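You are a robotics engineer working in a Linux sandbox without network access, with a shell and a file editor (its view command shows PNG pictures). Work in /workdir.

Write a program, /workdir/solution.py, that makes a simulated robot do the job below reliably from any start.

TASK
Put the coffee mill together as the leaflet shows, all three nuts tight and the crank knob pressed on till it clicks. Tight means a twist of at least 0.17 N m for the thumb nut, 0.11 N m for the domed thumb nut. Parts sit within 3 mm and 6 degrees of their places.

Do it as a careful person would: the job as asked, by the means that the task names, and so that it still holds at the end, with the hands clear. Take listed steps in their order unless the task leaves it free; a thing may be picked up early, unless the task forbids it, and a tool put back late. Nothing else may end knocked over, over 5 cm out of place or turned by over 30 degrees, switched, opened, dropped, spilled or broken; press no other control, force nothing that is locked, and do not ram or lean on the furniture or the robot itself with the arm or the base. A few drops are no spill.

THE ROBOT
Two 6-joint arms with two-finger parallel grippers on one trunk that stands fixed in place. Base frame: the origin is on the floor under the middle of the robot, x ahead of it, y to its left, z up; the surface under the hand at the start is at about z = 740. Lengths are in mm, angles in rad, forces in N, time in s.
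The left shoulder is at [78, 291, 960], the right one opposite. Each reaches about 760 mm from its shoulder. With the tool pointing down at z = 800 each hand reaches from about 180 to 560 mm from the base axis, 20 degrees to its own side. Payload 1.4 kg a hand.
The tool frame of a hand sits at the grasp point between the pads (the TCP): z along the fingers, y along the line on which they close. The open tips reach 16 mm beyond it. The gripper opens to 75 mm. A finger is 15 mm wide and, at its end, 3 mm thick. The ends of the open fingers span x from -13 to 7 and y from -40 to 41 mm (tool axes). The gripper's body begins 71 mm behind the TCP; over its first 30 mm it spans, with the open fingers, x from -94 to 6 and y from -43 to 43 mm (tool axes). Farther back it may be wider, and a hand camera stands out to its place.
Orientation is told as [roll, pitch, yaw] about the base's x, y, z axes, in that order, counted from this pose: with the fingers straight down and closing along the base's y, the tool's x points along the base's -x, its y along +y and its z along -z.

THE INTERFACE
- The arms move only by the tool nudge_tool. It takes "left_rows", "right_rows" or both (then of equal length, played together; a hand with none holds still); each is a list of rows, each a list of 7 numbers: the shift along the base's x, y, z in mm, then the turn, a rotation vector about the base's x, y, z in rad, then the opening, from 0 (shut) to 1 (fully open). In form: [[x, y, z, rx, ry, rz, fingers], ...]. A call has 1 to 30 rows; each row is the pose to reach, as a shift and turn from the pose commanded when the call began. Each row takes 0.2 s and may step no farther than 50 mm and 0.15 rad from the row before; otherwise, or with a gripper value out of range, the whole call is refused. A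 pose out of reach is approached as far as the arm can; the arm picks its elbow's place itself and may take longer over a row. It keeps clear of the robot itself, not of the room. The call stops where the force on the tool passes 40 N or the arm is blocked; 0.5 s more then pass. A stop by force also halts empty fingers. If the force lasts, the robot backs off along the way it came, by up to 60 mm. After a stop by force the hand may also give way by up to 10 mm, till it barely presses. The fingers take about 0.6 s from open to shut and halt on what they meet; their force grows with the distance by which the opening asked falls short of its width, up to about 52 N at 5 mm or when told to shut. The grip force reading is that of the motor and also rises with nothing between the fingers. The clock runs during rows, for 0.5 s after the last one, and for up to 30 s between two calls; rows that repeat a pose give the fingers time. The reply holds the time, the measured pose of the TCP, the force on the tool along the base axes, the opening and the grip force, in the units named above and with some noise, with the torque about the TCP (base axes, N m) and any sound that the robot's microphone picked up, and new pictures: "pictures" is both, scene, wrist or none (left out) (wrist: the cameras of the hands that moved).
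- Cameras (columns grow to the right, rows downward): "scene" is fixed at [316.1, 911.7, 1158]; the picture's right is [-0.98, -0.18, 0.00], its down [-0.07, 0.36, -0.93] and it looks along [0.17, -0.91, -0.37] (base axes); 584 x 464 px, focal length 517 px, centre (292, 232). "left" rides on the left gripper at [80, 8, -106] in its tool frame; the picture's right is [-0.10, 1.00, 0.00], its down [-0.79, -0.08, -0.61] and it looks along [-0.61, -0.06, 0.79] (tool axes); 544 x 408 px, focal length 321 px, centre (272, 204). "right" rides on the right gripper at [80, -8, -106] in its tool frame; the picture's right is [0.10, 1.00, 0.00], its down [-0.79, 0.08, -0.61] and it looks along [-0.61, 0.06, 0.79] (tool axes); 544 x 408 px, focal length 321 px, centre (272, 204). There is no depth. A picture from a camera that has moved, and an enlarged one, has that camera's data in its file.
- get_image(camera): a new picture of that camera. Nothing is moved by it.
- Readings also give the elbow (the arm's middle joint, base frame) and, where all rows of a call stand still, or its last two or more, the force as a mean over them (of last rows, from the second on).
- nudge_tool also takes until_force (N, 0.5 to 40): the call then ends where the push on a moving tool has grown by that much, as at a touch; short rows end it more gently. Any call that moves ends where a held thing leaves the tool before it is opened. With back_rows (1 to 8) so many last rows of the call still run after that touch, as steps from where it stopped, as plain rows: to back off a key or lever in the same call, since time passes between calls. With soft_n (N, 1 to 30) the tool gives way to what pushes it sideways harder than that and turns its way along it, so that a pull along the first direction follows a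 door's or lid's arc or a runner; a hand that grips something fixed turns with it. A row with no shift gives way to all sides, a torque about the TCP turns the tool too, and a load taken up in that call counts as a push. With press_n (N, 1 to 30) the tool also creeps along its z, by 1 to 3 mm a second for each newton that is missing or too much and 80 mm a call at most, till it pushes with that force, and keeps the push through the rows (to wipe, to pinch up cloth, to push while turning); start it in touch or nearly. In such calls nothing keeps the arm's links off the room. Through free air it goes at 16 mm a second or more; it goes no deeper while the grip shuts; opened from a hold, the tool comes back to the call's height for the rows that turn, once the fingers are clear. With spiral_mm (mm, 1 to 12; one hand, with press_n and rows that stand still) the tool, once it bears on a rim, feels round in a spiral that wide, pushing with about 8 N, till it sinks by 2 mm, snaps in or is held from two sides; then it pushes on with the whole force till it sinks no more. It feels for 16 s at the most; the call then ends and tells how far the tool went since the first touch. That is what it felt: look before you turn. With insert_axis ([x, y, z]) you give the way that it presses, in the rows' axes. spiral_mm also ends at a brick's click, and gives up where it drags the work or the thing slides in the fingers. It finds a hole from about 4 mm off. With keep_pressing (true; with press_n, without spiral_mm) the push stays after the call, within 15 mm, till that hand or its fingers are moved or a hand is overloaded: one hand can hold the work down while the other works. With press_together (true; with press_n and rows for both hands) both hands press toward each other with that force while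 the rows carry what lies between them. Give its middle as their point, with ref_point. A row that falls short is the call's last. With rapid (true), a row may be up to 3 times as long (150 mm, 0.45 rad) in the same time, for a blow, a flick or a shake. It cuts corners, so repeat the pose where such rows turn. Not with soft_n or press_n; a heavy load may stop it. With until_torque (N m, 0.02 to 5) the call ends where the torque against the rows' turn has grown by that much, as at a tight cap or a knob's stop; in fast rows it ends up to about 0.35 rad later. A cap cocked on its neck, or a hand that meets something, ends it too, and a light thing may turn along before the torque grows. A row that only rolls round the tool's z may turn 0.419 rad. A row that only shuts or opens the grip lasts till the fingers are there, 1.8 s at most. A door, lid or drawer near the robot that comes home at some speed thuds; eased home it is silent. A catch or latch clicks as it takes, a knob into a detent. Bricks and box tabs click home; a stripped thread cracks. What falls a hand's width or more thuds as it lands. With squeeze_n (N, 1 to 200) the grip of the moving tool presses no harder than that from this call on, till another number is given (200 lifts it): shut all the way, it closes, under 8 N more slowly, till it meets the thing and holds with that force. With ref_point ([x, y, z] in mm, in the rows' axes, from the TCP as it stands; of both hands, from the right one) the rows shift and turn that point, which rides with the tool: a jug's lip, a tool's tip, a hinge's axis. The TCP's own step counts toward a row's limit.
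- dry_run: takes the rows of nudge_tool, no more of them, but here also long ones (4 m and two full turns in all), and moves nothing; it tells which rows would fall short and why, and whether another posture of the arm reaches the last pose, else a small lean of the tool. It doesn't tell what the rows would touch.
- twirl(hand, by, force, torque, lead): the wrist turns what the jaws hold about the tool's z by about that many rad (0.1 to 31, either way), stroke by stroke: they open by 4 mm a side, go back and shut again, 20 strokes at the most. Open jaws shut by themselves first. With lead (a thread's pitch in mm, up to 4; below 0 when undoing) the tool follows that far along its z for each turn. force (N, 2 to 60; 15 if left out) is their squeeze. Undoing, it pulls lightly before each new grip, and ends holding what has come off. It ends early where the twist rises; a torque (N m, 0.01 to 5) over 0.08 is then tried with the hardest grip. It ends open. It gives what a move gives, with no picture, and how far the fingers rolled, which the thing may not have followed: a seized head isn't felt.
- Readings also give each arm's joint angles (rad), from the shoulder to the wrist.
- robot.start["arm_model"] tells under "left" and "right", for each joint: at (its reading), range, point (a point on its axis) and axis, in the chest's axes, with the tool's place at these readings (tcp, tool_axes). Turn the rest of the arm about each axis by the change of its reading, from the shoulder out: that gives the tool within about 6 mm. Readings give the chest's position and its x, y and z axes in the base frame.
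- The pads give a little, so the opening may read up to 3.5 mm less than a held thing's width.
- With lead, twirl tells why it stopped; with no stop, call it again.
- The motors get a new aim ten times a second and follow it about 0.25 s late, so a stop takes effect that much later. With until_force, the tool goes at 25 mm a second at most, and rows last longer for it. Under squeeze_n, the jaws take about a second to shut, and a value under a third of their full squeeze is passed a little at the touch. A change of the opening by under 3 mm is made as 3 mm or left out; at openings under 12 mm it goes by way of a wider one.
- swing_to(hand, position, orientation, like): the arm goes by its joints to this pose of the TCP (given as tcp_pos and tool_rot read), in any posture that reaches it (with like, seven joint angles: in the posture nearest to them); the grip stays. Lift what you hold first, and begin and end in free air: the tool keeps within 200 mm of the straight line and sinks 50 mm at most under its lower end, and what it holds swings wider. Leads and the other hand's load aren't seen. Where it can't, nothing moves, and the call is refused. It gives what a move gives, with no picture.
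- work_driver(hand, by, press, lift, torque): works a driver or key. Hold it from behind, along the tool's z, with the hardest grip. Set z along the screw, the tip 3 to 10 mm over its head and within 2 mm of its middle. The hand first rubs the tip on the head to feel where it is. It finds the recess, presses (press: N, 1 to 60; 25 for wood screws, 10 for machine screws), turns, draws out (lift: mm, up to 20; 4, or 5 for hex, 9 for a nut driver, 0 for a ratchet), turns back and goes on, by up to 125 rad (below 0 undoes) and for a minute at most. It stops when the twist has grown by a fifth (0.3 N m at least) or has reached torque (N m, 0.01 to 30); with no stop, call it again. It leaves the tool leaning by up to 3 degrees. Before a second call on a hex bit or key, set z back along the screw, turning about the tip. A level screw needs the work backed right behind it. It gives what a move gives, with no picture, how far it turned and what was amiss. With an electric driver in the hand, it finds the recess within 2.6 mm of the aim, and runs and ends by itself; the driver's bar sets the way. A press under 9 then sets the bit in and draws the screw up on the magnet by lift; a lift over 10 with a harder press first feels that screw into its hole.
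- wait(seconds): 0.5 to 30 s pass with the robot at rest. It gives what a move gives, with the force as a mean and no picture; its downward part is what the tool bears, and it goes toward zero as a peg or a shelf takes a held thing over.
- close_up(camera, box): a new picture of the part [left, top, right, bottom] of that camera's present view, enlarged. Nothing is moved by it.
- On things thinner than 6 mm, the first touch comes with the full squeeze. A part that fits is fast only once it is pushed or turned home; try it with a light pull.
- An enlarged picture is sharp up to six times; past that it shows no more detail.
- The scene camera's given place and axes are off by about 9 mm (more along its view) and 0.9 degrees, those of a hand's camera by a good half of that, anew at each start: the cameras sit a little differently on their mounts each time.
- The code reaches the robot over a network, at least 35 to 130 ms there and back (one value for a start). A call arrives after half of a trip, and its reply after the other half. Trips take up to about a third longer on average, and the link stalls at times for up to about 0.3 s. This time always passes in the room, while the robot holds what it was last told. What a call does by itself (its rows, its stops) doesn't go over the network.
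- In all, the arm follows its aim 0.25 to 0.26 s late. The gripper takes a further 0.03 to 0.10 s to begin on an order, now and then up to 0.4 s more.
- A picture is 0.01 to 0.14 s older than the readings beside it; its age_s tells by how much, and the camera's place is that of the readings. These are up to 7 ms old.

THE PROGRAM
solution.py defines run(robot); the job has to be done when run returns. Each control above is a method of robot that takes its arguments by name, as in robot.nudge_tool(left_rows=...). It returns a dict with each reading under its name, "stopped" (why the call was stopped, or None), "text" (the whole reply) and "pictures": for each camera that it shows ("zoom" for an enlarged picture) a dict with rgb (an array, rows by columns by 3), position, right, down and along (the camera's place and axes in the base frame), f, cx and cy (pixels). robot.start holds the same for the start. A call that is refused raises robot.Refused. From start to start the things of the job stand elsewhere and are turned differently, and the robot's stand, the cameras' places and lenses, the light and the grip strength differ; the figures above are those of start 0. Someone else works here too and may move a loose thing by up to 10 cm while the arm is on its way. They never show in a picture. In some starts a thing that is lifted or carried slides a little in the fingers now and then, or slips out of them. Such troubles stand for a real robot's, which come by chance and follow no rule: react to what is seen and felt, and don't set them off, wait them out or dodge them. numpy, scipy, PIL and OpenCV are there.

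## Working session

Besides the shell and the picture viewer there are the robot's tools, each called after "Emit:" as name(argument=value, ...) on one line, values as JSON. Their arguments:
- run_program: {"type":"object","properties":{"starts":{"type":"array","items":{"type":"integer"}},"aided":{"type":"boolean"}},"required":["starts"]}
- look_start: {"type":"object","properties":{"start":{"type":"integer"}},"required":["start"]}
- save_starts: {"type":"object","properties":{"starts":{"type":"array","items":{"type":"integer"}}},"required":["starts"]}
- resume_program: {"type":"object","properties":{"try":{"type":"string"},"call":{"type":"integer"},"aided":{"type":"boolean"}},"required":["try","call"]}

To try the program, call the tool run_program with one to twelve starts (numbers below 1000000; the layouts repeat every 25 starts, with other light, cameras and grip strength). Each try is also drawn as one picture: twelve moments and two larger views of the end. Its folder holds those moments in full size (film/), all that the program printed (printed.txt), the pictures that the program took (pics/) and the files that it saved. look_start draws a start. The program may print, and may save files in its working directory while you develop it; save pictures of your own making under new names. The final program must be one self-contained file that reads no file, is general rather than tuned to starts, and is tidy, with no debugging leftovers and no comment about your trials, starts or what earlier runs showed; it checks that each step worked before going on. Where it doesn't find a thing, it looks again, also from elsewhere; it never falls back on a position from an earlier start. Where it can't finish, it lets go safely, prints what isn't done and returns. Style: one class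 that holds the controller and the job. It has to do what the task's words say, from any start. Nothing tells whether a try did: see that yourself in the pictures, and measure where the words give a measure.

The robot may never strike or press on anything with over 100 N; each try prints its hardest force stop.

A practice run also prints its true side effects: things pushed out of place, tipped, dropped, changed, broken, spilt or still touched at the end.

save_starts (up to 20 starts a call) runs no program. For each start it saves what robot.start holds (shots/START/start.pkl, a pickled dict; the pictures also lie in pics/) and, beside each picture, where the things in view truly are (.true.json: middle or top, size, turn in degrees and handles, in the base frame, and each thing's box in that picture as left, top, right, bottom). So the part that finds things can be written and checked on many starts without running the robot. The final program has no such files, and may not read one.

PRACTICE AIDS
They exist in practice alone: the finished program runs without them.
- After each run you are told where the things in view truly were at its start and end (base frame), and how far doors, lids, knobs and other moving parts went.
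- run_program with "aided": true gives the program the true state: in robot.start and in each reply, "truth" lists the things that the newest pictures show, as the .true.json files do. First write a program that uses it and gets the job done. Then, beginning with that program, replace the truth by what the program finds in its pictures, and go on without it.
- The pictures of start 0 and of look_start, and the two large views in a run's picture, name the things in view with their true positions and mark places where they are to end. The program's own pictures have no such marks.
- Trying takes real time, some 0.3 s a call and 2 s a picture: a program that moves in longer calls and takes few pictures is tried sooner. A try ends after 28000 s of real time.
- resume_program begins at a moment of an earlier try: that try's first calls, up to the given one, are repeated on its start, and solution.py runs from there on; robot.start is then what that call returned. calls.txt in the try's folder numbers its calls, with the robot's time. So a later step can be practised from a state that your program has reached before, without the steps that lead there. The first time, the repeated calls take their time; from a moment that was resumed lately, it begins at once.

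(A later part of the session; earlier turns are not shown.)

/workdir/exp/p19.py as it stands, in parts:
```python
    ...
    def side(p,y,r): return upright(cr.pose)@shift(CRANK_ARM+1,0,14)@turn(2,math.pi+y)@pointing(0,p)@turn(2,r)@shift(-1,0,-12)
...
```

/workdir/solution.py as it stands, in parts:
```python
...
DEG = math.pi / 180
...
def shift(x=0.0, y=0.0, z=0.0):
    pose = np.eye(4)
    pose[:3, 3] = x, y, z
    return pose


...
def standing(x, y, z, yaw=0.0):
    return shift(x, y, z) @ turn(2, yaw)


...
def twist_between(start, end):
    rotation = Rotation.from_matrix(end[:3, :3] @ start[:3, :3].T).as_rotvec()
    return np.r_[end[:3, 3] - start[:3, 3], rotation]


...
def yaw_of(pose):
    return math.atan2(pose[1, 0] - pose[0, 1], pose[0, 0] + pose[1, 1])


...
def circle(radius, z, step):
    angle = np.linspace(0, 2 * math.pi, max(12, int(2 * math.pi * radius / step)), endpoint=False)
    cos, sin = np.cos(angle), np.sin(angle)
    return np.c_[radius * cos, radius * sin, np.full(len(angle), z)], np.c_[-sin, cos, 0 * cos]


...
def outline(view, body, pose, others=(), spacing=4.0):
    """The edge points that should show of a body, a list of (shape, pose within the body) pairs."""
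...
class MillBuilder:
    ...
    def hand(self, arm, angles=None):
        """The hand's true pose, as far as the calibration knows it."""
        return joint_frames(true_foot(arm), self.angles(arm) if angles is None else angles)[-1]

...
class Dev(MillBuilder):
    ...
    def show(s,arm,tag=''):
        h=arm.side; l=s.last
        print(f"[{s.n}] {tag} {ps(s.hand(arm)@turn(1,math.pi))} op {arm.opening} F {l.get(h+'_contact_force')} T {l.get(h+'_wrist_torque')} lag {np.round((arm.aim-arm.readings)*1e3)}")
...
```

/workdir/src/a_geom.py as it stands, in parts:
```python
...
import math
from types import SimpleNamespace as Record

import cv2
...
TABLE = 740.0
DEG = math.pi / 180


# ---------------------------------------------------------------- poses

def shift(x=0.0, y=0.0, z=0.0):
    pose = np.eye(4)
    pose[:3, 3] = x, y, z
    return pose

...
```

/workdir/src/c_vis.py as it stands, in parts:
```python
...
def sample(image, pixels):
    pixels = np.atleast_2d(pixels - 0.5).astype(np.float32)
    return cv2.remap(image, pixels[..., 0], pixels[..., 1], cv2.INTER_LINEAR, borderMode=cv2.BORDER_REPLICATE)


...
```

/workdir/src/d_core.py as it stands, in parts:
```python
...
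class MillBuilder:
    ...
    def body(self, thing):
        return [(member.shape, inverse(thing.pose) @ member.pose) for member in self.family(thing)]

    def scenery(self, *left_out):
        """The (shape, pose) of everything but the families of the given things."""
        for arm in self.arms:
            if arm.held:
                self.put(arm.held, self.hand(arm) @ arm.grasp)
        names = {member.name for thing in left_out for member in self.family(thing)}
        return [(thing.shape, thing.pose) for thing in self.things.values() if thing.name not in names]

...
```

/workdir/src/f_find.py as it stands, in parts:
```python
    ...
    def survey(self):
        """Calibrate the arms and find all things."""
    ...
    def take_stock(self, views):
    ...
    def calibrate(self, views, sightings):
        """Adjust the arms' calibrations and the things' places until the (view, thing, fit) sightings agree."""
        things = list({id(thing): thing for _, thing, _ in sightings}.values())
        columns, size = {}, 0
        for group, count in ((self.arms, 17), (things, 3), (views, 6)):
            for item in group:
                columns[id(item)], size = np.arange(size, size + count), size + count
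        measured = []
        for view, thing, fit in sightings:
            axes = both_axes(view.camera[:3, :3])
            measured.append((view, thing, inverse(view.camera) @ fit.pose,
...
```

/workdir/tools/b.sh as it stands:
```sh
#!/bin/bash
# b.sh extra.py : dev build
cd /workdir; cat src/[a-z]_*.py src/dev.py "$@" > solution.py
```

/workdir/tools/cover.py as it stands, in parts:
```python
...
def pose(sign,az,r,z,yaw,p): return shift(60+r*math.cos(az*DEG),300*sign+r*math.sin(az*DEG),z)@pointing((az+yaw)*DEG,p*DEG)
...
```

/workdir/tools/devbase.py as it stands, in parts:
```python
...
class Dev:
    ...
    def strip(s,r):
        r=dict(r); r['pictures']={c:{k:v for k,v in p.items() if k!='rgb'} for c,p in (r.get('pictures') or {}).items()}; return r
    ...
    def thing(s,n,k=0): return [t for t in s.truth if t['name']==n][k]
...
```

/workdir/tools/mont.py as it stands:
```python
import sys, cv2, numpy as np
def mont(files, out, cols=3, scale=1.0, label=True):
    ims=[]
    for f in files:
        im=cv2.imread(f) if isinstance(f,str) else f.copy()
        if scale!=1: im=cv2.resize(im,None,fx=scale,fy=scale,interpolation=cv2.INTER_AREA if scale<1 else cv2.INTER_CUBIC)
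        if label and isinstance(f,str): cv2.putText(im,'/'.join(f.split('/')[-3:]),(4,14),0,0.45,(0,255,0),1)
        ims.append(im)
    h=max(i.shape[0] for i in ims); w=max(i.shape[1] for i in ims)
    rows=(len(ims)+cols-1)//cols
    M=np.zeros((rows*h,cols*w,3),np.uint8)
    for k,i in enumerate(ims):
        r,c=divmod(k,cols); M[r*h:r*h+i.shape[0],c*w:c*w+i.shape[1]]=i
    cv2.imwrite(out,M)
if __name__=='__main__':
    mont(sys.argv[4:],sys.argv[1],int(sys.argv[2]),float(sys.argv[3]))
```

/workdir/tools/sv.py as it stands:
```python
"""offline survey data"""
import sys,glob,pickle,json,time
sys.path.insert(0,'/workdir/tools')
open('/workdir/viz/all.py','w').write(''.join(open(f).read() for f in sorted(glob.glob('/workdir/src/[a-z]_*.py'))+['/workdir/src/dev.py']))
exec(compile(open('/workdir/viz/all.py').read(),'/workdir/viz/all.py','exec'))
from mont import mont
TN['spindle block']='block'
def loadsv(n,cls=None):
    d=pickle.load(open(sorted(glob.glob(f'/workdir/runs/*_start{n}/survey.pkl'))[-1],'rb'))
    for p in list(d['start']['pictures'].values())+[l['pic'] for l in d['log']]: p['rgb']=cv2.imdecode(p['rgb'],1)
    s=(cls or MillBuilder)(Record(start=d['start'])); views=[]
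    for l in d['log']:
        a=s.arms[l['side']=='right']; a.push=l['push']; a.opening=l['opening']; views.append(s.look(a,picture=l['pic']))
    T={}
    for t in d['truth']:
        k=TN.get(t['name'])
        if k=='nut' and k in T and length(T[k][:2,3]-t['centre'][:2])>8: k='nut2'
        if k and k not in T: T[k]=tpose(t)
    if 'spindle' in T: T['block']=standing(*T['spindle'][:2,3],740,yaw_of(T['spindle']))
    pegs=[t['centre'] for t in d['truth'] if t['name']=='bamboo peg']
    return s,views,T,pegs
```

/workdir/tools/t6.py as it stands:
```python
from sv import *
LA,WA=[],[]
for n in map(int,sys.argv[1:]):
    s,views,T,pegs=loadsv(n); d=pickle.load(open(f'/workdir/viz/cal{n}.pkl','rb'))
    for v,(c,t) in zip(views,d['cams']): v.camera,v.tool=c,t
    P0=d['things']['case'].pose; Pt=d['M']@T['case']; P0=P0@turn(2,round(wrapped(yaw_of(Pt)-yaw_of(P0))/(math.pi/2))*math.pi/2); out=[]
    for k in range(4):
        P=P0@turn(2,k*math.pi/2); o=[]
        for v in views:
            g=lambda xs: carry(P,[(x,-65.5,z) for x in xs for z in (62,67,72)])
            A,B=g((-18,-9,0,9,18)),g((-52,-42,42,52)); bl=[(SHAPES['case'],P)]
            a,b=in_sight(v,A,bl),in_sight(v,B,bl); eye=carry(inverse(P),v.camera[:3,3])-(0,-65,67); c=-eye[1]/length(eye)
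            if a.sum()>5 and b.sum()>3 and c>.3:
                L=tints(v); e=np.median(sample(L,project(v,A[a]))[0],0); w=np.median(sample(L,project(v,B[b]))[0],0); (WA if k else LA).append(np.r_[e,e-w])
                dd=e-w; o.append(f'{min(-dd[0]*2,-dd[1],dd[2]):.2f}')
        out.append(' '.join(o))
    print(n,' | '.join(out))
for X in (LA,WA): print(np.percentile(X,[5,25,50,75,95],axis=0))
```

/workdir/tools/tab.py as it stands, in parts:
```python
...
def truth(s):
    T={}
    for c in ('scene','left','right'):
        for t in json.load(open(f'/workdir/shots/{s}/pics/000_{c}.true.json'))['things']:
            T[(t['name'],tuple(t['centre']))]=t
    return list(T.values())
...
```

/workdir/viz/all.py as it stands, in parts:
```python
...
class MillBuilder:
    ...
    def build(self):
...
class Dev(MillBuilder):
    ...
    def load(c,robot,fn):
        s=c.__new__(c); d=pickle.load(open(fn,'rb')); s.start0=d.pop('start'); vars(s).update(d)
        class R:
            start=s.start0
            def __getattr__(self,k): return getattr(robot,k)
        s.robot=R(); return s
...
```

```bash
                swings = [hub @ turn(2, -error * share) @ inverse(hub)
                          for share in np.linspace(0, 1, 3 + int(abs(error) / 0.03))[1:]]
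                self.follow(right, [swing @ hand for swing in swings], touching=True)
                right.retreat = swings[-1] @ right.retreat
                self.put(crank.host, swings[-1] @ crank.host.pose, crank.host.host)
            self.grip(right, 70)
            self.withdraw(right)
            self.travel(left, overview)
        raise Setback('the knob does not click, or the crank does not stay pointed')
E
cat > src/i_job.py <<'E'

    # ------------------------------------------------------------ the job

    def recover(self):
        """Get both hands empty and into free air; what they hold goes back to where it was taken."""
        for arm in self.arms:
            if arm.held:
                self.grip(arm, 0, squeeze_n=200)
                if not self.grips(arm, arm.held):
                    self.lose(arm.held)
                    arm.held = None
            elif arm.retreat is not None and arm.asked < arm.opening + 1:
                self.grip(arm, arm.opening + 14)
            self.withdraw(arm)
            if arm.held:
                self.set_down(arm, *arm.origin)

    def attempt(self, thing, step):
        """Do a step of the job; after a setback, tidy up, find what has got lost, and try again."""
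        for self.setbacks in range(8):
            try:
                self.recover()
                if self.disturbed or thing.lost:
                    self.search()
                    thing.lost = self.things['case'].lost = False
                return step(thing)
            except Setback as setback:
                print(f'{thing.name}: {setback}')
        raise Setback(f'the {thing.name} could not be dealt with')

    def finish_drawer(self, drawer):
        if drawer.host is None:
            self.put_drawer_in()
        self.shut_drawer()
        drawer.done = True

    def finish_case(self, case):
        before = case.pose
        self.settle_case()
        if self.setbacks or not self.same_place(before, case.pose):
            self.shut_drawer()
        case.done = True

    def finish_part(self, thing):
        rule = FITTINGS[thing.name]
        if thing.host is not self.things[rule.host]:
            self.fit(thing)
        if rule.torque:
            self.tighten(thing)
        elif thing.kind == 'knob':
            self.press_knob()
        thing.done = True

    def build(self):
        try:
            self.survey()
            self.attempt(self.things['drawer'], self.finish_drawer)
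            self.attempt(self.things['case'], self.finish_case)
            for thing in self.parts()[2:]:
                self.attempt(thing, self.finish_part)
        except Setback as setback:
            print(f'Giving up: {setback}.')
        self.tidy_up()
        left = [name for name in FITTINGS if name not in self.things or not self.things[name].done]
        print('Not done: ' + ', '.join(left) + '.' if left else 'The coffee mill is put together.')

    def tidy_up(self):
        """Leave both hands empty and clear of the work."""
        for self.setbacks in range(3):
            try:
                self.recover()
                for arm in self.arms:
                    self.park(arm)
                return
            except Setback as setback:
                print(f'tidying up: {setback}')


def run(robot):
    MillBuilder(robot).build()
E
python - <<'E'
import re
def sub(f,a,b,n=1):
    t=open(f).read(); assert a in t,(f,a); open(f,'w').write(t.replace(a,b,n))
sub('src/a_geom.py',"    shape.radius = np.linalg.norm(shape.skin[:, :2], axis=1).max()\n",
"    corners = shape.skin[ConvexHull(shape.skin[:, :2]).vertices]\n    shape.outline = np.concatenate([np.linspace(a, b, 1 + int(length(b - a) / 12), endpoint=False)\n                                    for a, b in zip(corners, np.roll(corners, 1, 0))])\n")
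sub('src/a_geom.py',"box(-65, 65, -65, 65, 8.8, 89)]\n","box(-65, 65, -65, 65, 8.8, 89), box(-25.5, 25.5, -65.3, -65, 58, 76)]\n")
sub('src/d_core.py',"        self.site = None\n","        self.sites = {}\n        self.disturbed = False\n        self.setbacks = 0\n        self.dice = np.random.default_rng(0)\n")
sub('src/d_core.py',"fingers=None, held=None, grasp=None)","fingers=None,\n                      held=None, grasp=None, origin=None, retreat=None)")
sub('src/d_core.py',"lost=False, fitted=False, turned=0.0","lost=False, done=False, turned=0.0")
sub('src/d_core.py',"    def family(self, thing):",'''    def lose(self, thing):
        thing.lost = self.disturbed = True
        thing.decoys.append(thing.pose[:2, 3].copy())
        self.put(thing, thing.pose)

    def parts(self):
        return [self.things[name] for name in FITTINGS]

    def family(self, thing):''')
sub('src/c_wfind.py',"# For each kind of thing: its colour","LABEL = ((0.18, -0.55, -0.27), (0.04, 0.15, 0.17))\n# For each kind of thing: its colour")
open('src/c_wfind.py','a').write('''

def label_seen(views, pose, blockers):
    """Above zero if the views show the case's label on its front, below zero if they show plain wood there."""
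    points = carry(pose, [(x, -66, z) for x in range(-18, 19, 9) for z in (62, 67, 72)])
    matches = []
    for view in views:
        eye = carry(inverse(pose), view.camera[:3, 3]) - (0, -66, 67)
        if -eye[1] > 0.3 * length(eye):
            seen = in_sight(view, points, blockers)
            matches += list(sample(colour_match(view, LABEL), project(view, points))[0, seen] - 0.3)
    return sum(matches) / (len(matches) + 10)


def look_alikes(kind, pose):
    """The poses that a view from above hardly tells from this one."""
    middle, sectors = shift(*SHAPES[kind].middle), LOOKS[kind][1]
    return [pose @ middle @ turn(2, yaw) @ inverse(middle)
            for yaw in np.linspace(0, 2 * math.pi, max(sectors, 2) if sectors else 1, endpoint=False)]
''')
t=open('src/f_find.py').read()
a=t.index("    def sight(self, arm, thing"); b=t.index("    def sight_held")
t=t[:a]+'''    def sight(self, arm, thing, radius=10, spread=None):
        """The pose at which a close look shows a thing, or None."""
        view = self.look_at(arm, thing, radius + 2)
        if view is None:
            return None
        fit = self.match(view, thing, radius, spread or DOUBTS.get(thing.kind, (6, 6, 1.5, 0.01, 0.01, 0.05)))
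        return fit.pose if fit.support > 0.5 else None

    def locate(self, arm, thing, recheck=False):
        """Correct a thing's place by a close look, and with recheck its turn too; it is lost if it is not there."""
        pose = self.sight(arm, thing)
        if pose is None:
            self.lose(thing)
            raise Setback(f'the {thing.name} is not where it was')
        self.put(thing, pose, thing.host)
        if recheck:
            view = self.look_at(arm, thing, 5)
            fits = [refine(view, self.body(thing), option, (2, 2, 1, 0.005, 0.005, 0.02), self.scenery(thing), (2, 0.8))
                    for option in look_alikes(thing.kind, pose)[:2]]
            if fits[1].support > fits[0].support + 0.01:
                self.put(thing, fits[1].pose)

'''+t[b:]
a=t.index("        view = self.look(arm)\n        for thing in self.loose():"); b=t.index("    # ------------------------------------------------------------ taking stock")
t=t[:a]+'''        view = self.look(arm)
        for thing in self.loose():
            if not thing.lost:
                fit = self.match(view, thing, 6, (5, 5, 3, 0.02, 0.02, 0.05), (3, 2))
                if fit.count >= 25 and fit.support < 0.35:
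                    self.lose(thing)
        if self.disturbed:
            raise Setback('something has been moved')

'''+t[b:]
t=t.replace("        self.take_stock(views)\n","""        self.take_stock(views)
        outlines = np.concatenate([carry(thing.pose, thing.shape.outline) for thing in self.loose() if not thing.lost])
        self.bench, self.back = ConvexHull(outlines[:, :2]).equations, outlines[:, 0].max() + 10
        self.disturbed = any(thing.lost for thing in self.loose())

    def search(self):
        \"\"\"Look over the table, from other places each time, till the lost things show again.\"\"\"
        views, offset = [], self.dice.uniform(-15, 15)
        lost = [thing for thing in self.loose() if thing.lost]
        for arm in sorted(self.arms, key=lambda arm: -arm.sign * sum(thing.pose[1, 3] for thing in lost)):
            if any(thing.lost for thing in lost):
                views += self.tour(arm, offset)
                for thing in lost:
                    if thing.lost:
                        self.find(thing, views)
        self.disturbed = False
""")
a=t.index("    def find(self, thing"); b=t.index("    def calibrate(")
t=t[:a]+'''    def find(self, thing, views):
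        """Put a thing where the views show it best; it counts as lost while that is in doubt."""
        others = self.scenery(thing, *[other for other in self.things.values() if other.lost])
        body = self.body(thing)
        places = [(score - 0.1 * sum(length(pose[:2, 3] - decoy) < 12 for decoy in thing.decoys), pose)
                  for score, pose in vote(views, thing.kind, others)]
        rated = []
        for score, pose in places:
            for option in look_alikes(thing.kind, pose) if score > max(rival for rival, _ in places) - 0.15 else ():
                fits = [refine(view, body, option, (3, 3, 1.5, 0.01, 0.01, 0.04), others, (4,)) for view in views]
                support = sum(fit.support * fit.count for fit in fits) / (10 + sum(fit.count for fit in fits))
                label = 0.3 * label_seen(views, option, others) if thing.kind == 'case' else 0
                rated.append((score + support + label, option))
        score, pose = max(rated, key=lambda option: option[0])
        self.put(thing, pose)
        thing.lost = score < LOOKS[thing.kind][2]
        return rated

'''+t[b:]
open('src/f_find.py','w').write(t)
E
cd tools; (OMP_NUM_THREADS=1 python t4.py 100 101 102 103 104 105 > /tmp/a.txt 2>&1 &) ; OMP_NUM_THREADS=1 python t4.py 106 107 108 109 110 111; sleep 5; cat /tmp/a.txt
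```

```text
Traceback (most recent call last):
  File "/workdir/tools/t4.py", line 6, in <module>
    s,views,T,pegs=loadsv(n,B); t0=time.time(); s.take_stock(views); out=[]
                                                ~~~~~~~~~~~~^^^^^^^
  File "/workdir/viz/all.py", line 1256, in take_stock
    self.find(thing, views)
    ~~~~~~~~~^^^^^^^^^^^^^^
  File "/workdir/tools/t4.py", line 4, in find
    r=super().find(t,views,*a); t.rated=sorted([x[0] for x in r],reverse=True); return r
  File "/workdir/viz/all.py", line 1290, in find
    label = 0.3 * label_seen(views, option, others) if thing.kind == 'case' else 0
                  ~~~~~~~~~~^^^^^^^^^^^^^^^^^^^^^^^
  File "/workdir/viz/all.py", line 733, in label_seen
    matches += list(sample(colour_match(view, LABEL), project(view, points))[0, seen] - 0.3)
                    ~~~~~~~~~~~~~~~~~~~~~~~~~~~~~~~~~~~~~~~~~~~~~~~~~~~~~~~~^^^^^^^^^
IndexError: boolean index did not match indexed array along axis 1; size of axis is 1 but size of corresponding boolean axis is 15Traceback (most recent call last):
  File "/workdir/tools/t4.py", line 6, in <module>
    s,views,T,pegs=loadsv(n,B); t0=time.time(); s.take_stock(views); out=[]
                                                ~~~~~~~~~~~~^^^^^^^
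  File "/workdir/viz/all.py", line 1256, in take_stock
    self.find(thing, views)
    ~~~~~~~~~^^^^^^^^^^^^^^
  File "/workdir/tools/t4.py", line 4, in find
    r=super().find(t,views,*a); t.rated=sorted([x[0] for x in r],reverse=True); return r
  File "/workdir/viz/all.py", line 1290, in find
    label = 0.3 * label_seen(views, option, others) if thing.kind == 'case' else 0
                  ~~~~~~~~~~^^^^^^^^^^^^^^^^^^^^^^^
  File "/workdir/viz/all.py", line 733, in label_seen
    matches += list(sample(colour_match(view, LABEL), project(view, points))[0, seen] - 0.3)
                    ~~~~~~~~~~~~~~~~~~~~~~~~~~~~~~~~~~~~~~~~~~~~~~~~~~~~~~~~^^^^^^^^^
IndexError: boolean index did not match indexed array along axis 1; size of axis is 1 but size of corresponding boolean axis is 15
```

```bash
cd /workdir; sed -i 's/project(view, points))\[0, seen\] - 0.3)/project(view, points))[seen, 0] - 0.3)/' src/c_wfind.py; sed -i 's/pixels = np.atleast_2d(pixels - 0.5).astype(np.float32)/pixels = (pixels - 0.5).astype(np.float32)/' src/c_vis.py
sed -i 's/))\[0\],0)/))[:,0],0)/g' tools/t6.py; cd tools; OMP_NUM_THREADS=1 python t6.py 100 101 102 103 104 105 106 107 108 109 110 111 | tail -10
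(OMP_NUM_THREADS=1 python t4.py 100 101 102 103 104 105 > /tmp/a.txt 2>&1 &) ; sleep 1; OMP_NUM_THREADS=1 python t4.py 106 107 108 109 110 111; sleep 5; cat /tmp/a.txt
```

```text
[[ 0.14 -0.76 -0.5  -0.26 -0.34  0.41]
 [ 0.16 -0.67 -0.42 -0.22 -0.27  0.52]
 [ 0.17 -0.62 -0.31 -0.19 -0.22  0.58]
 [ 0.19 -0.51 -0.27 -0.18 -0.17  0.63]
 [ 0.22 -0.39 -0.14 -0.12 -0.09  0.72]]
[[ 0.26 -0.73 -1.11 -0.04 -0.18 -0.13]
 [ 0.35 -0.53 -1.01 -0.01 -0.07 -0.07]
 [ 0.38 -0.4  -0.85  0.   -0.02 -0.  ]
 [ 0.42 -0.32 -0.63  0.03  0.04  0.04]
 [ 0.51 -0.18 -0.47  0.07  0.11  0.11]]
106 e1.3 lid 183 hopp 158/157 case 142/132 draw 158/135 ring 176 whee 195 rack 104/101 bloc 147/120 knob 141 nut 172/169 nut 169 bush 189 cran 135/120 dome 160 34s
107 e1.1 lid 203 hopp 169/169 case 140/124 draw 169/141 ring 187 whee 194 rack 110/107 bloc 147/119 knob 151 nut 187 nut 172 bush 178 cran 138/126 dome 135/103 33s
108 e1.1 lid 196 hopp 165/165 case 142/133 draw 168/138 ring 166 whee 195 rack 104/102 bloc 147/126 knob 140/89 nut 165 nut 142 bush 109/108? ERR(409,0) cran 143/130 dome 150 33s
109 e0.9 lid 198 hopp 162/161 case 141/134 draw 162/133 ring 182 whee 197 rack 109/106 bloc 136/112 knob 146/88 nut 163/145 nut 145 bush 186 cran 148/132 dome 117/103 34s
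110 e8.3 lid 176 ERR(5,0) hopp 115/114 ERR(8,1) case 114/109 ERR(4,2) draw 134/116 ring 89/88? ERR(14,0) whee 134 ERR(10,0) rack 92/90 bloc 146/122 ERR(8,2) knob 142/89 ERR(9,0) nut 178 ERR(9,0) nut 154 ERR(9,0) bush 169 ERR(9,0) cran 124/118 dome 142/90 ERR(7,0) 32s
111 e0.8 lid 195 hopp 175/175 case 151/142 draw 172/137 ring 191 whee 186 rack 111/108 bloc 144/118 knob 163 nut 188/171 nut 171 bush 135 cran 140/130 dome 106/104? ERR(25,0) 32s
100 e1.5 lid 191 hopp 167/166 case 134/120 draw 165/140 ring 160 whee 200 rack 99/97 bloc 135/110 knob 148 nut 174 nut 122/95 bush 181 cran 134/120 dome 169 35s
101 e1.4 lid 193 hopp 161/161 case 129/118 draw 164/138 ring 174 whee 189 rack 97/95 bloc 143/126 knob 149 nut 172 nut 126/88 bush 165 cran 151/129 dome 135 32s
102 e0.9 lid 197 hopp 185/185 case 132/123 draw 160/129 ring 184 whee 130/102 rack 121/119 bloc 149/120 knob 161 nut 180/156 nut 156 bush 169 cran 156/142 dome 144/106 32s
103 e1.2 lid 193 hopp 173/173 case 130/121 draw 165/139 ring 131 whee 205 rack 92/91 bloc 149/130 knob 145 nut 181 nut 114/83? bush 152/136 cran 154/139 dome 149 32s
104 e0.7 lid 196 hopp 167/167 case 142/133 draw 166/134 ring 169 whee 196 rack 114/110 bloc 155/123 knob 157 nut 190 nut 172 bush 152 cran 107/106 dome 139/98 32s
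105 e1.0 lid 183 hopp 135/134 case 135/117 draw 163/132 ring 176 whee 189 rack 90/89 bloc 144/122 knob 151 nut 173 nut 152 bush 168 cran 141/132 dome 119/110 31s
```

```bash
cd /workdir/tools; cat > t7.py <<'E'
from sv import *
class B(MillBuilder):
    def calibrate(s,views,sight):
        super().calibrate(views,sight)
        by={}
        for v,t,f in sight: by.setdefault(id(t),(t,[]))[1].append((views.index(v),f.support,f.pose))
        print('cal',*[np.round(a.calibration*np.r_[1,1,1,[57]*8,1,1,1,57,57,57],1) for a in s.arms],sep='\n  ')
        for t,l in by.values():
            print('   ',t.kind,t.pose[:2,3].round(0),' '.join(f'{i}:{su:.2f}'+(f'({P[0,3]:.0f},{P[1,3]:.0f},{P[2,3]:.0f})' if not hasattr(t,'name') else '') for i,su,P in l))
s,views,T,pegs=loadsv(int(sys.argv[1]),B); print({k:P[:2,3].round(0) for k,P in T.items()}); s.take_stock(views)
print([a.fingers.support for a in s.arms])
E
OMP_NUM_THREADS=1 python t7.py 110
```

```text
{'case': array([491., 124.]), 'drawer': array([362.,  89.]), 'ring': array([614., 131.]), 'spindle': array([487., -54.]), 'hopper': array([584., 277.]), 'lid': array([378., 323.]), 'bush': array([ 449., -116.]), 'wheel': array([555., -86.]), 'crank': array([263., 278.]), 'washer': array([435., -56.]), 'nut': array([ 358., -128.]), 'nut2': array([559., -22.]), 'dome': array([364., -74.]), 'knob': array([ 293., -160.]), 'block': array([487., -54.])}
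cal
  [ 0.   0.   0.   0.  -0.9  0.   0.   0.   0.   0.   0.  -1.5 -6.2 -0.1  0.3 -0.1 -0.2]
  [ 0.   0.   0.   0.  -0.9  0.   0.   0.   0.   0.   0.   6.1 -2.1  1.   0.2  0.   0.1]Traceback (most recent call last):
  File "/workdir/tools/t7.py", line 10, in <module>
    s,views,T,pegs=loadsv(int(sys.argv[1]),B); print({k:P[:2,3].round(0) for k,P in T.items()}); s.take_stock(views)
                                                                                                 ~~~~~~~~~~~~^^^^^^^
  File "/workdir/viz/all.py", line 1247, in take_stock
    self.calibrate(views, [sighting for kind in ('lid', 'hopper', 'ring', 'wheel', 'drawer')
    ~~~~~~~~~~~~~~^^^^^^^^^^^^^^^^^^^^^^^^^^^^^^^^^^^^^^^^^^^^^^^^^^^^^^^^^^^^^^^^^^^^^^^^^^
                           for sighting in self.landmark(kind, views)])
                           ^^^^^^^^^^^^^^^^^^^^^^^^^^^^^^^^^^^^^^^^^^^^
  File "/workdir/tools/t7.py", line 6, in calibrate
    for v,t,f in sight: by.setdefault(id(t),(t,[]))[1].append((views.index(v),f.support,f.pose))
                                                               ~~~~~~~~~~~^^^
ValueError: The truth value of an array with more than one element is ambiguous. Use a.any() or a.all()
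```

```bash
cd /workdir; python - <<'E'
def sub(f,a,b,n=1):
    t=open(f).read(); assert a in t,(f,a); open(f,'w').write(t.replace(a,b,n))
sub('src/a_geom.py',"from types import SimpleNamespace as Record\n","")
sub('src/a_geom.py',"DEG = math.pi / 180\n",'''DEG = math.pi / 180


class Record:
    """Named values that belong together."""

    def __init__(self, **values):
        vars(self).update(values)
''')
import re
t=open('src/f_find.py').read()
t=t.replace("list({id(thing): thing for _, thing, _ in sightings}.values())","list(dict.fromkeys(thing for _, thing, _ in sightings))")
t=re.sub(r"columns\[id\(([a-z.]+)\)\]",r"columns[\1]",t)
open('src/f_find.py','w').write(t)
E
cd tools; OMP_NUM_THREADS=1 python t7.py 110
```

```text
{'case': array([491., 124.]), 'drawer': array([362.,  89.]), 'ring': array([614., 131.]), 'spindle': array([487., -54.]), 'hopper': array([584., 277.]), 'lid': array([378., 323.]), 'bush': array([ 449., -116.]), 'wheel': array([555., -86.]), 'crank': array([263., 278.]), 'washer': array([435., -56.]), 'nut': array([ 358., -128.]), 'nut2': array([559., -22.]), 'dome': array([364., -74.]), 'knob': array([ 293., -160.]), 'block': array([487., -54.])}
cal
  [ 0.   0.   0.   0.  -0.9  0.   0.   0.   0.   0.   0.  -1.5 -6.2 -0.1  0.3 -0.1 -0.2]
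  [ 0.   0.   0.   0.  -0.9  0.   0.   0.   0.   0.   0.   6.1 -2.1  1.   0.2  0.   0.1]
cal
  [-0.   0.   0.2  0.8  0.3 -0.1  0.8 -2.7 -3.8 -0.1  1.2 -1.5 -6.3 -0.2  0.2 -0.1 -0.2]
  [ 0.   0.  -2.8 -0.1 -0.7 -0.1  0.9  0.  -0.9  1.   0.6  6.  -2.1  0.9  0.2  0.1  0.1]
    lid [402. 324.] 0:0.85(366,349,741) 2:0.85(354,304,741) 3:0.75(365,291,736) 4:0.94(356,328,740)
    wheel [574. -91.] 1:0.91(583,-98,743) 8:0.91(574,-90,739) 9:0.94(576,-101,747)
    drawer [383.  87.] 0:0.77(341,111,740) 6:0.75(372,133,735)
cal
  [-4.3  0.2 -2.6  0.5 -0.2 -1.5  0.7 -2.2 -4.2  0.1  1.5 -1.1 -6.3  0.1  0.3 -0.4 -0.2]
  [ 4.3 -0.2  2.7  0.  -0.6 -2.1  1.1  0.2  0.6  0.9  3.8  6.1 -2.   0.9  0.3  0.1  0.1]
    lid [400. 315.] 0:0.86 2:0.90 3:0.79 4:0.94 6:0.73 8:0.80
    hopper [606. 263.] 0:0.85 1:0.72 2:0.93 3:0.78 4:0.85 5:0.89
    case [508. 111.] 0:0.81 1:0.85 2:0.95 3:0.87 4:0.88 5:0.84 6:0.86 7:0.80 8:0.78 10:0.73
    drawer [377.  80.] 0:0.85 1:0.80 3:0.73 5:0.79 6:0.78 7:0.78 8:0.81 11:0.83
    wheel [ 565. -103.] 1:0.93 8:0.91 9:0.92 10:0.95
cal
  [-5.   0.6 -3.5  0.4 -0.4 -1.9  0.6 -1.9 -4.4  0.2  1.6 -1.1 -6.3  0.1  0.2 -0.4 -0.2]
  [ 5.  -0.6  2.8 -0.1 -0.3 -2.1  0.6  0.2  0.9  0.9  3.8  6.  -2.1  0.9  0.3  0.1  0.1]
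    lid [400. 314.] 0:0.86 2:0.89 3:0.75 4:0.95 6:0.74 8:0.83 10:0.81
    hopper [605. 260.] 0:0.84 1:0.88 2:0.92 3:0.81 4:0.84 5:0.89 7:0.75 10:0.75
    case [507. 109.] 0:0.80 1:0.82 2:0.97 3:0.87 4:0.88 5:0.84 6:0.85 7:0.91 8:0.80 10:0.86
    drawer [376.  78.] 0:0.85 1:0.81 5:0.78 6:0.77 7:0.75 8:0.82 10:0.84 11:0.83
    block [497. -69.] 0:0.89 1:0.87 3:0.75 5:0.94 6:0.86 7:0.88 8:0.87 9:0.86 10:0.90
    nut [ 364. -139.] 0:0.93 1:0.93 3:0.72 5:0.76 6:0.95 7:0.97 8:1.00 9:0.90 10:0.98
    bush [ 456. -130.] 0:0.78 6:0.71 7:0.74 9:0.80 10:0.83
    dome [371. -85.] 0:0.76 6:0.86 8:0.71 9:0.70 10:0.90
    wheel [ 563. -104.] 1:0.89 6:0.83 8:0.95 9:0.92 10:0.95
    nut [570. -40.] 1:0.91 5:0.95 7:0.90 8:0.89 9:0.98 10:0.89
    crank [283. 273.] 2:0.75 4:0.72 7:0.71 11:0.88
    knob [ 297. -169.] 5:0.85 6:0.97 7:0.88 8:0.93
[np.float64(0.9326923076923077), np.float64(0.9711538461538461)]
```

```bash
cd /workdir; cat tools/tab.py; ls shots/0 shots/0/pics; python - <<'E'
import json,glob
for f in glob.glob('/workdir/shots/0/pics/*scene*.true.json'):
    d=json.load(open(f)); d=d if isinstance(d,list) else d.get('things',d)
    for t in d[:60]: print({k:v for k,v in t.items() if k in('name','centre','yaw','size')})
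E
cat runs/038_start100/printed.txt | tail -5; ls runs/038_start100
```

```text
import json,pickle,glob
short={'coffee mill case':'case','mill drawer':'drw','grinding ring':'ring','spindle':'spin','hopper':'hop','hopper lid':'lid','bush':'bush','setting wheel':'whl','crank':'crk','washer':'wsh','thumb nut':'nut','domed thumb nut':'dome','crank knob':'knob'}
def truth(s):
    T={}
    for c in ('scene','left','right'):
        for t in json.load(open(f'/workdir/shots/{s}/pics/000_{c}.true.json'))['things']:
            T[(t['name'],tuple(t['centre']))]=t
    return list(T.values())
if __name__=='__main__':
  for s in range(25):
    d=pickle.load(open(f'shots/{s}/start.pkl','rb'))
    T=truth(s)
    am=d['arm_model']
    print(s,'L',d['left_tcp_pos'],'R',d['right_tcp_pos'],'chest',d['chest position'],'sh',am['left']['point'][0],am['right']['point'][0],'cam',d['pictures']['scene']['position'],'z0',T[0]['foot_top_z'][0])
    print('    ',' '.join(f"{short[t['name']]}({t['centre'][0]:.0f},{t['centre'][1]:.0f},{t['yaw']:.0f})" for t in sorted(T,key=lambda t:t['name']) if t['name'] in short))
shots/0:
pics
start.pkl

shots/0/pics:
000_left.json
000_left.png
000_left.true.json
000_right.json
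000_right.png
000_right.true.json
000_scene.json
000_scene.png
000_scene.true.json
{'name': 'coffee mill case', 'centre': [565.0, 148.0, 794.0], 'size': [146.0, 146.0, 108.0], 'yaw': -173.0}
{'name': 'mill drawer', 'centre': [289.0, 30.0, 763.0], 'size': [70.0, 124.0, 46.0], 'yaw': 0.0}
{'name': 'grinding ring', 'centre': [458.0, 10.0, 752.0], 'size': [44.0, 44.0, 24.0], 'yaw': 143.0}
{'name': 'spindle', 'centre': [569.0, -71.0, 813.0], 'size': [27.0, 27.0, 130.0], 'yaw': -82.0}
{'name': 'hopper', 'centre': [544.0, 337.0, 760.0], 'size': [126.0, 126.0, 40.0], 'yaw': 159.0}
{'name': 'hopper lid', 'centre': [353.0, 297.0, 751.0], 'size': [80.0, 80.0, 22.0], 'yaw': 176.0}
{'name': 'bush', 'centre': [440.0, 155.0, 745.0], 'size': [18.0, 18.0, 10.0], 'yaw': -73.0}
{'name': 'setting wheel', 'centre': [389.0, 178.0, 744.0], 'size': [36.0, 36.0, 8.0], 'yaw': 92.0}
{'name': 'crank', 'centre': [350.0, 409.0, 750.0], 'size': [105.0, 22.0, 21.0], 'yaw': 85.0}
{'name': 'washer', 'centre': [518.0, -78.0, 774.0], 'size': [20.0, 20.0, 3.0], 'yaw': -82.0}
{'name': 'thumb nut', 'centre': [378.0, -7.0, 752.0], 'size': [22.0, 22.0, 24.0], 'yaw': 32.0}
{'name': 'thumb nut', 'centre': [690.0, -98.0, 752.0], 'size': [22.0, 22.0, 24.0], 'yaw': -8.0}
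{'name': 'domed thumb nut', 'centre': [369.0, -68.0, 751.0], 'size': [24.0, 24.0, 23.0], 'yaw': -6.0}
{'name': 'crank knob', 'centre': [300.0, -71.0, 757.0], 'size': [30.0, 30.0, 34.0], 'yaw': 166.0}
{'name': 'bamboo rail', 'centre': [315.0, -405.0, 751.0], 'size': [194.0, 24.0, 22.0], 'yaw': -90.0}
{'name': 'bamboo rail', 'centre': [373.0, -405.0, 751.0], 'size': [194.0, 24.0, 22.0], 'yaw': -90.0}
t 57.0
calls.txt
film
film.png
pics
printed.txt
solution.py
survey.pkl
```

```bash
cd /workdir; cat > src/dev.py <<'E'


# ================= dev harness =================
import pickle, time, os, re, traceback
np.set_printoptions(precision=1,suppress=True,linewidth=190)
TN={'coffee mill case':'case','mill drawer':'drawer','grinding ring':'ring','spindle':'spindle','hopper':'hopper','hopper lid':'lid','bush':'bush','setting wheel':'wheel','crank':'crank','washer':'washer','thumb nut':'nut','domed thumb nut':'dome','crank knob':'knob'}
def tpose(t):
    T=standing(*t['centre'][:2],t['foot_top_z'][0],t['yaw']*DEG)
    return T@shift(-41.6,0,0) if t['name']=='crank' else T
def ps(T): return f"({T[0,3]:.1f},{T[1,3]:.1f},{T[2,3]:.1f} y{yaw_of(T)/DEG:.1f} t{T[0,2]/DEG:.1f},{T[1,2]/DEG:.1f})"
def hs(T): return f"({T[0,3]:.0f},{T[1,3]:.0f},{T[2,3]:.0f} y{math.atan2(-T[0,1],T[1,1])/DEG:.0f} p{math.acos(min(1,-T[2,2]))/DEG:.0f})"
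def drawn(view,items,others=()):
    im=view.rgb[...,::-1].copy()
    for p in outline(view,items,np.eye(4),others,7).pixels: cv2.circle(im,(int(p[0]*16-8),int(p[1]*16-8)),12,(0,255,0),-1,cv2.LINE_AA,4)
    return im
def packed(p): return {**p,'rgb':cv2.imencode('.png',np.asarray(p['rgb']))[1]}
LOG=[None]
class Dev(MillBuilder):
    n=0; t=0; depth=0; quiet=False
    def __init__(s,robot):
        s.truth={}; super().__init__(robot); s.note(robot.start); s.cpu=time.process_time()
    def log(s,*a):
        if LOG[0] is None: LOG[0]=open('log.txt','a')
        print(f'[{s.n} {s.t:.0f}s]'+' '*s.depth,*a,file=LOG[0],flush=True)
    def note(s,r):
        seen={}
        for t in r.get('truth') or ():
            if t['name'] in TN: seen.setdefault(TN[t['name']],{})[tuple(t['centre'])]=t
        for k,v in seen.items(): s.truth[k]=(s.n,list(v.values()))
    def tr(s,name):
        n,l=s.truth.get(name.split()[-1],(0,[]))
        return f'T@{s.n-n}'+''.join(f"({t['centre'][0]:.0f},{t['centre'][1]:.0f},{t['foot_top_z'][0]:.0f} y{t['yaw']:.0f} t{t['tilt']:.0f})" for t in l)
    def call(s,control,**a):
        try: r=super().call(control,**a)
        except Setback as e: s.log('REFUSED',e); raise
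        s.n+=1; s.t=r.get('time_s',s.t); s.last={k:v for k,v in r.items() if k!='pictures'}; s.note(r)
        extra=[l for l in r['text'].split('\n') if not re.match(r'(left|right)_|time_s|chest|(left|right) joints allow|truth',l) and l.strip()] if control not in('close_up','get_image','dry_run') else []
        if r.get('stopped') or extra: s.log('!!',control,r.get('stopped'),str(extra)[:300])
        return r
    def save(s,tag):
        d={k:v for k,v in vars(s).items() if k!='robot'}; st=getattr(s,'start0',None) or s.robot.start
        d['start0']={'pictures':{k:{**p,'rgb':np.zeros_like(p['rgb'])} for k,p in st['pictures'].items()}}
        pickle.dump(d,open(f'ck_{s.n:04d}_{tag}.pkl','wb'))
    @classmethod
    def load(c,robot,fn):
        s=c.__new__(c); vars(s).update(pickle.load(open(fn,'rb')))
        class R:
            start=s.start0
            def __getattr__(self,k): return getattr(robot,k)
        s.robot=R(); return s
    def match(s,view,thing,radius,spread,widths=(3,1.5,.8)):
        f=super().match(view,thing,radius,spread,widths)
        if len(widths)==3 and widths[0]==3:
            d=twist_between(thing.pose,f.pose)*[1,1,1,57,57,57]
            s.log('see',view.arm.side[0],thing.name+('*' if view.arm.held is thing else ''),f'{f.support:.2f}/{f.count}','d',d,ps(f.pose),s.tr(thing.name))
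            cv2.imwrite(f'v{s.n:04d}_{thing.kind}.jpg',drawn(view,[(sh,f.pose@p) for sh,p in s.body(thing)],s.scenery(thing)),[1,80])
        elif len(widths)==2 and f.count>=20 and f.support<.5:
            s.log('review',thing.name,f'{f.support:.2f}/{f.count}',ps(thing.pose),s.tr(thing.name))
            cv2.imwrite(f'v{s.n:04d}_review_{thing.kind}.jpg',drawn(view,s.scenery()),[1,80])
        return f
    def find(s,t,views):
        r=super().find(t,views); s.log('find',t.name,'/'.join(f'{x*100:.0f}' for x in sorted([x[0] for x in r],reverse=True)[:3]),'LOST' if t.lost else '',ps(t.pose),s.tr(t.name)); return r
    def take_stock(s,views):
        s.keep(views,'survey'); super().take_stock(views)
    def keep(s,views,tag):
        st=s.robot.start
        pickle.dump(dict(start={**{k:v for k,v in st.items() if k!='pictures'},'pictures':{k:packed(p) for k,p in st['pictures'].items()}},truth=[t for n,l in s.truth.values() for t in l]+(st.get('truth') or []),
            log=[dict(side=v.arm.side,pic=packed(v.picture),push=v.push,opening=v.opening) for v in views]),open(tag+'.pkl','wb'))
    def look(s,arm,picture=None):
        picture=picture or s.call('get_image',camera=arm.side)['pictures'][arm.side]
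        v=super().look(arm,picture); v.picture=picture; return v
    def attempt(s,thing,step):
        s.save(thing.name.replace(' ','')); s.log('=====',thing.name,f'cpu {time.process_time()-s.cpu:.0f}')
        def logged(t):
            try: return step(t)
            except Setback as e: s.log('SETBACK',thing.name,e,'<',' '.join(f.name for f in traceback.extract_tb(e.__traceback__)[1:] if f.name!='wrapper')); raise
        return super().attempt(thing,logged)
    def follow(s,arm,poses,**k):
        r=super().follow(arm,poses,**k)
        if k.get('rapid') and k.get('touching'): s.log('stroke',f'Tz {arm.twist} op {arm.opening}',hs(s.hand(arm)))
        return r
    def offset(s,arm,pose):
        o=super().offset(arm,pose)
        if getattr(s,'lastoff',None)!=s.n: s.log('at',o)
        s.lastoff=s.n; return o
    def grip(s,arm,opening,**k):
        r=super().grip(arm,opening,**k)
        if opening==0 and k.get('squeeze_n')!=30: s.log('grip',arm.side[0],k,arm.opening,hs(s.hand(arm)))
        return r
    def scene(s,p,r=110):
        c=s.robot.start['pictures']['scene']; Y=np.array([c['right'],c['down'],c['along']])@(np.array(p)-c['position']); u,v=Y[:2]/Y[2]*c['f']+[c['cx'],c['cy']]; w=r*c['f']/Y[2]
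        s.call('close_up',camera='scene',box=[int(max(0,u-w*1.26)),int(max(0,v-w)),int(min(584,u+w*1.26)),int(min(464,v+w))])
def traced(name,show=None,result=None):
    def wrapper(s,*a,**k):
        if show: s.log(name,show(s,*a,**k))
        s.depth+=1
        try: r=getattr(MillBuilder,name)(s,*a,**k)
        finally: s.depth-=1
        if result: s.log(name,'->',result(r))
        return r
    setattr(Dev,name,wrapper)
traced('pick',lambda s,arm,t,g:f'{arm.side} {t.name} {hs(t.pose@g)}')
traced('set_down',lambda s,arm,p,h=None:ps(p))
traced('let_go',lambda s,arm,p,h=None:hs(s.hand(arm)))
traced('relay',lambda s,t:t.name)
traced('search',lambda s:[t.name for t in s.things.values() if t.lost])
traced('choose_site',None,ps); traced('choose_dock',None,ps)
traced('slide_on',lambda s,arm,m,w,t:f'{w} {hs(s.hand(arm))}',str); traced('lower',lambda s,*a:'',str)
traced('free_arc',None,lambda r:np.array(r)/DEG)
for name in('shut_drawer','tighten','take_crank','press_knob','confirm','tidy_up'): traced(name,lambda s,*a:'')
E
cat > exp/s2.py <<'E'
def run(robot):
    s=Dev(robot); s.survey(); s.save('surveyed'); print('t',s.t,[t.name for t in s.things.values() if t.lost])
E
cat > exp/full.py <<'E'
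def run(robot):
    s=Dev(robot)
    try: s.build()
    except Exception: s.log('CRASH',traceback.format_exc()); print(traceback.format_exc()[-600:])
    s.log('END',f'cpu {time.process_time()-s.cpu:.0f}'); s.scene(s.things['case'].pose[:3,3]+(0,0,110),130); s.log(*[n+s.tr(n) for n in s.truth])
E
tools/b.sh exp/s2.py; python -c "import ast;ast.parse(open('solution.py').read())"
```

```text
(no output)
```

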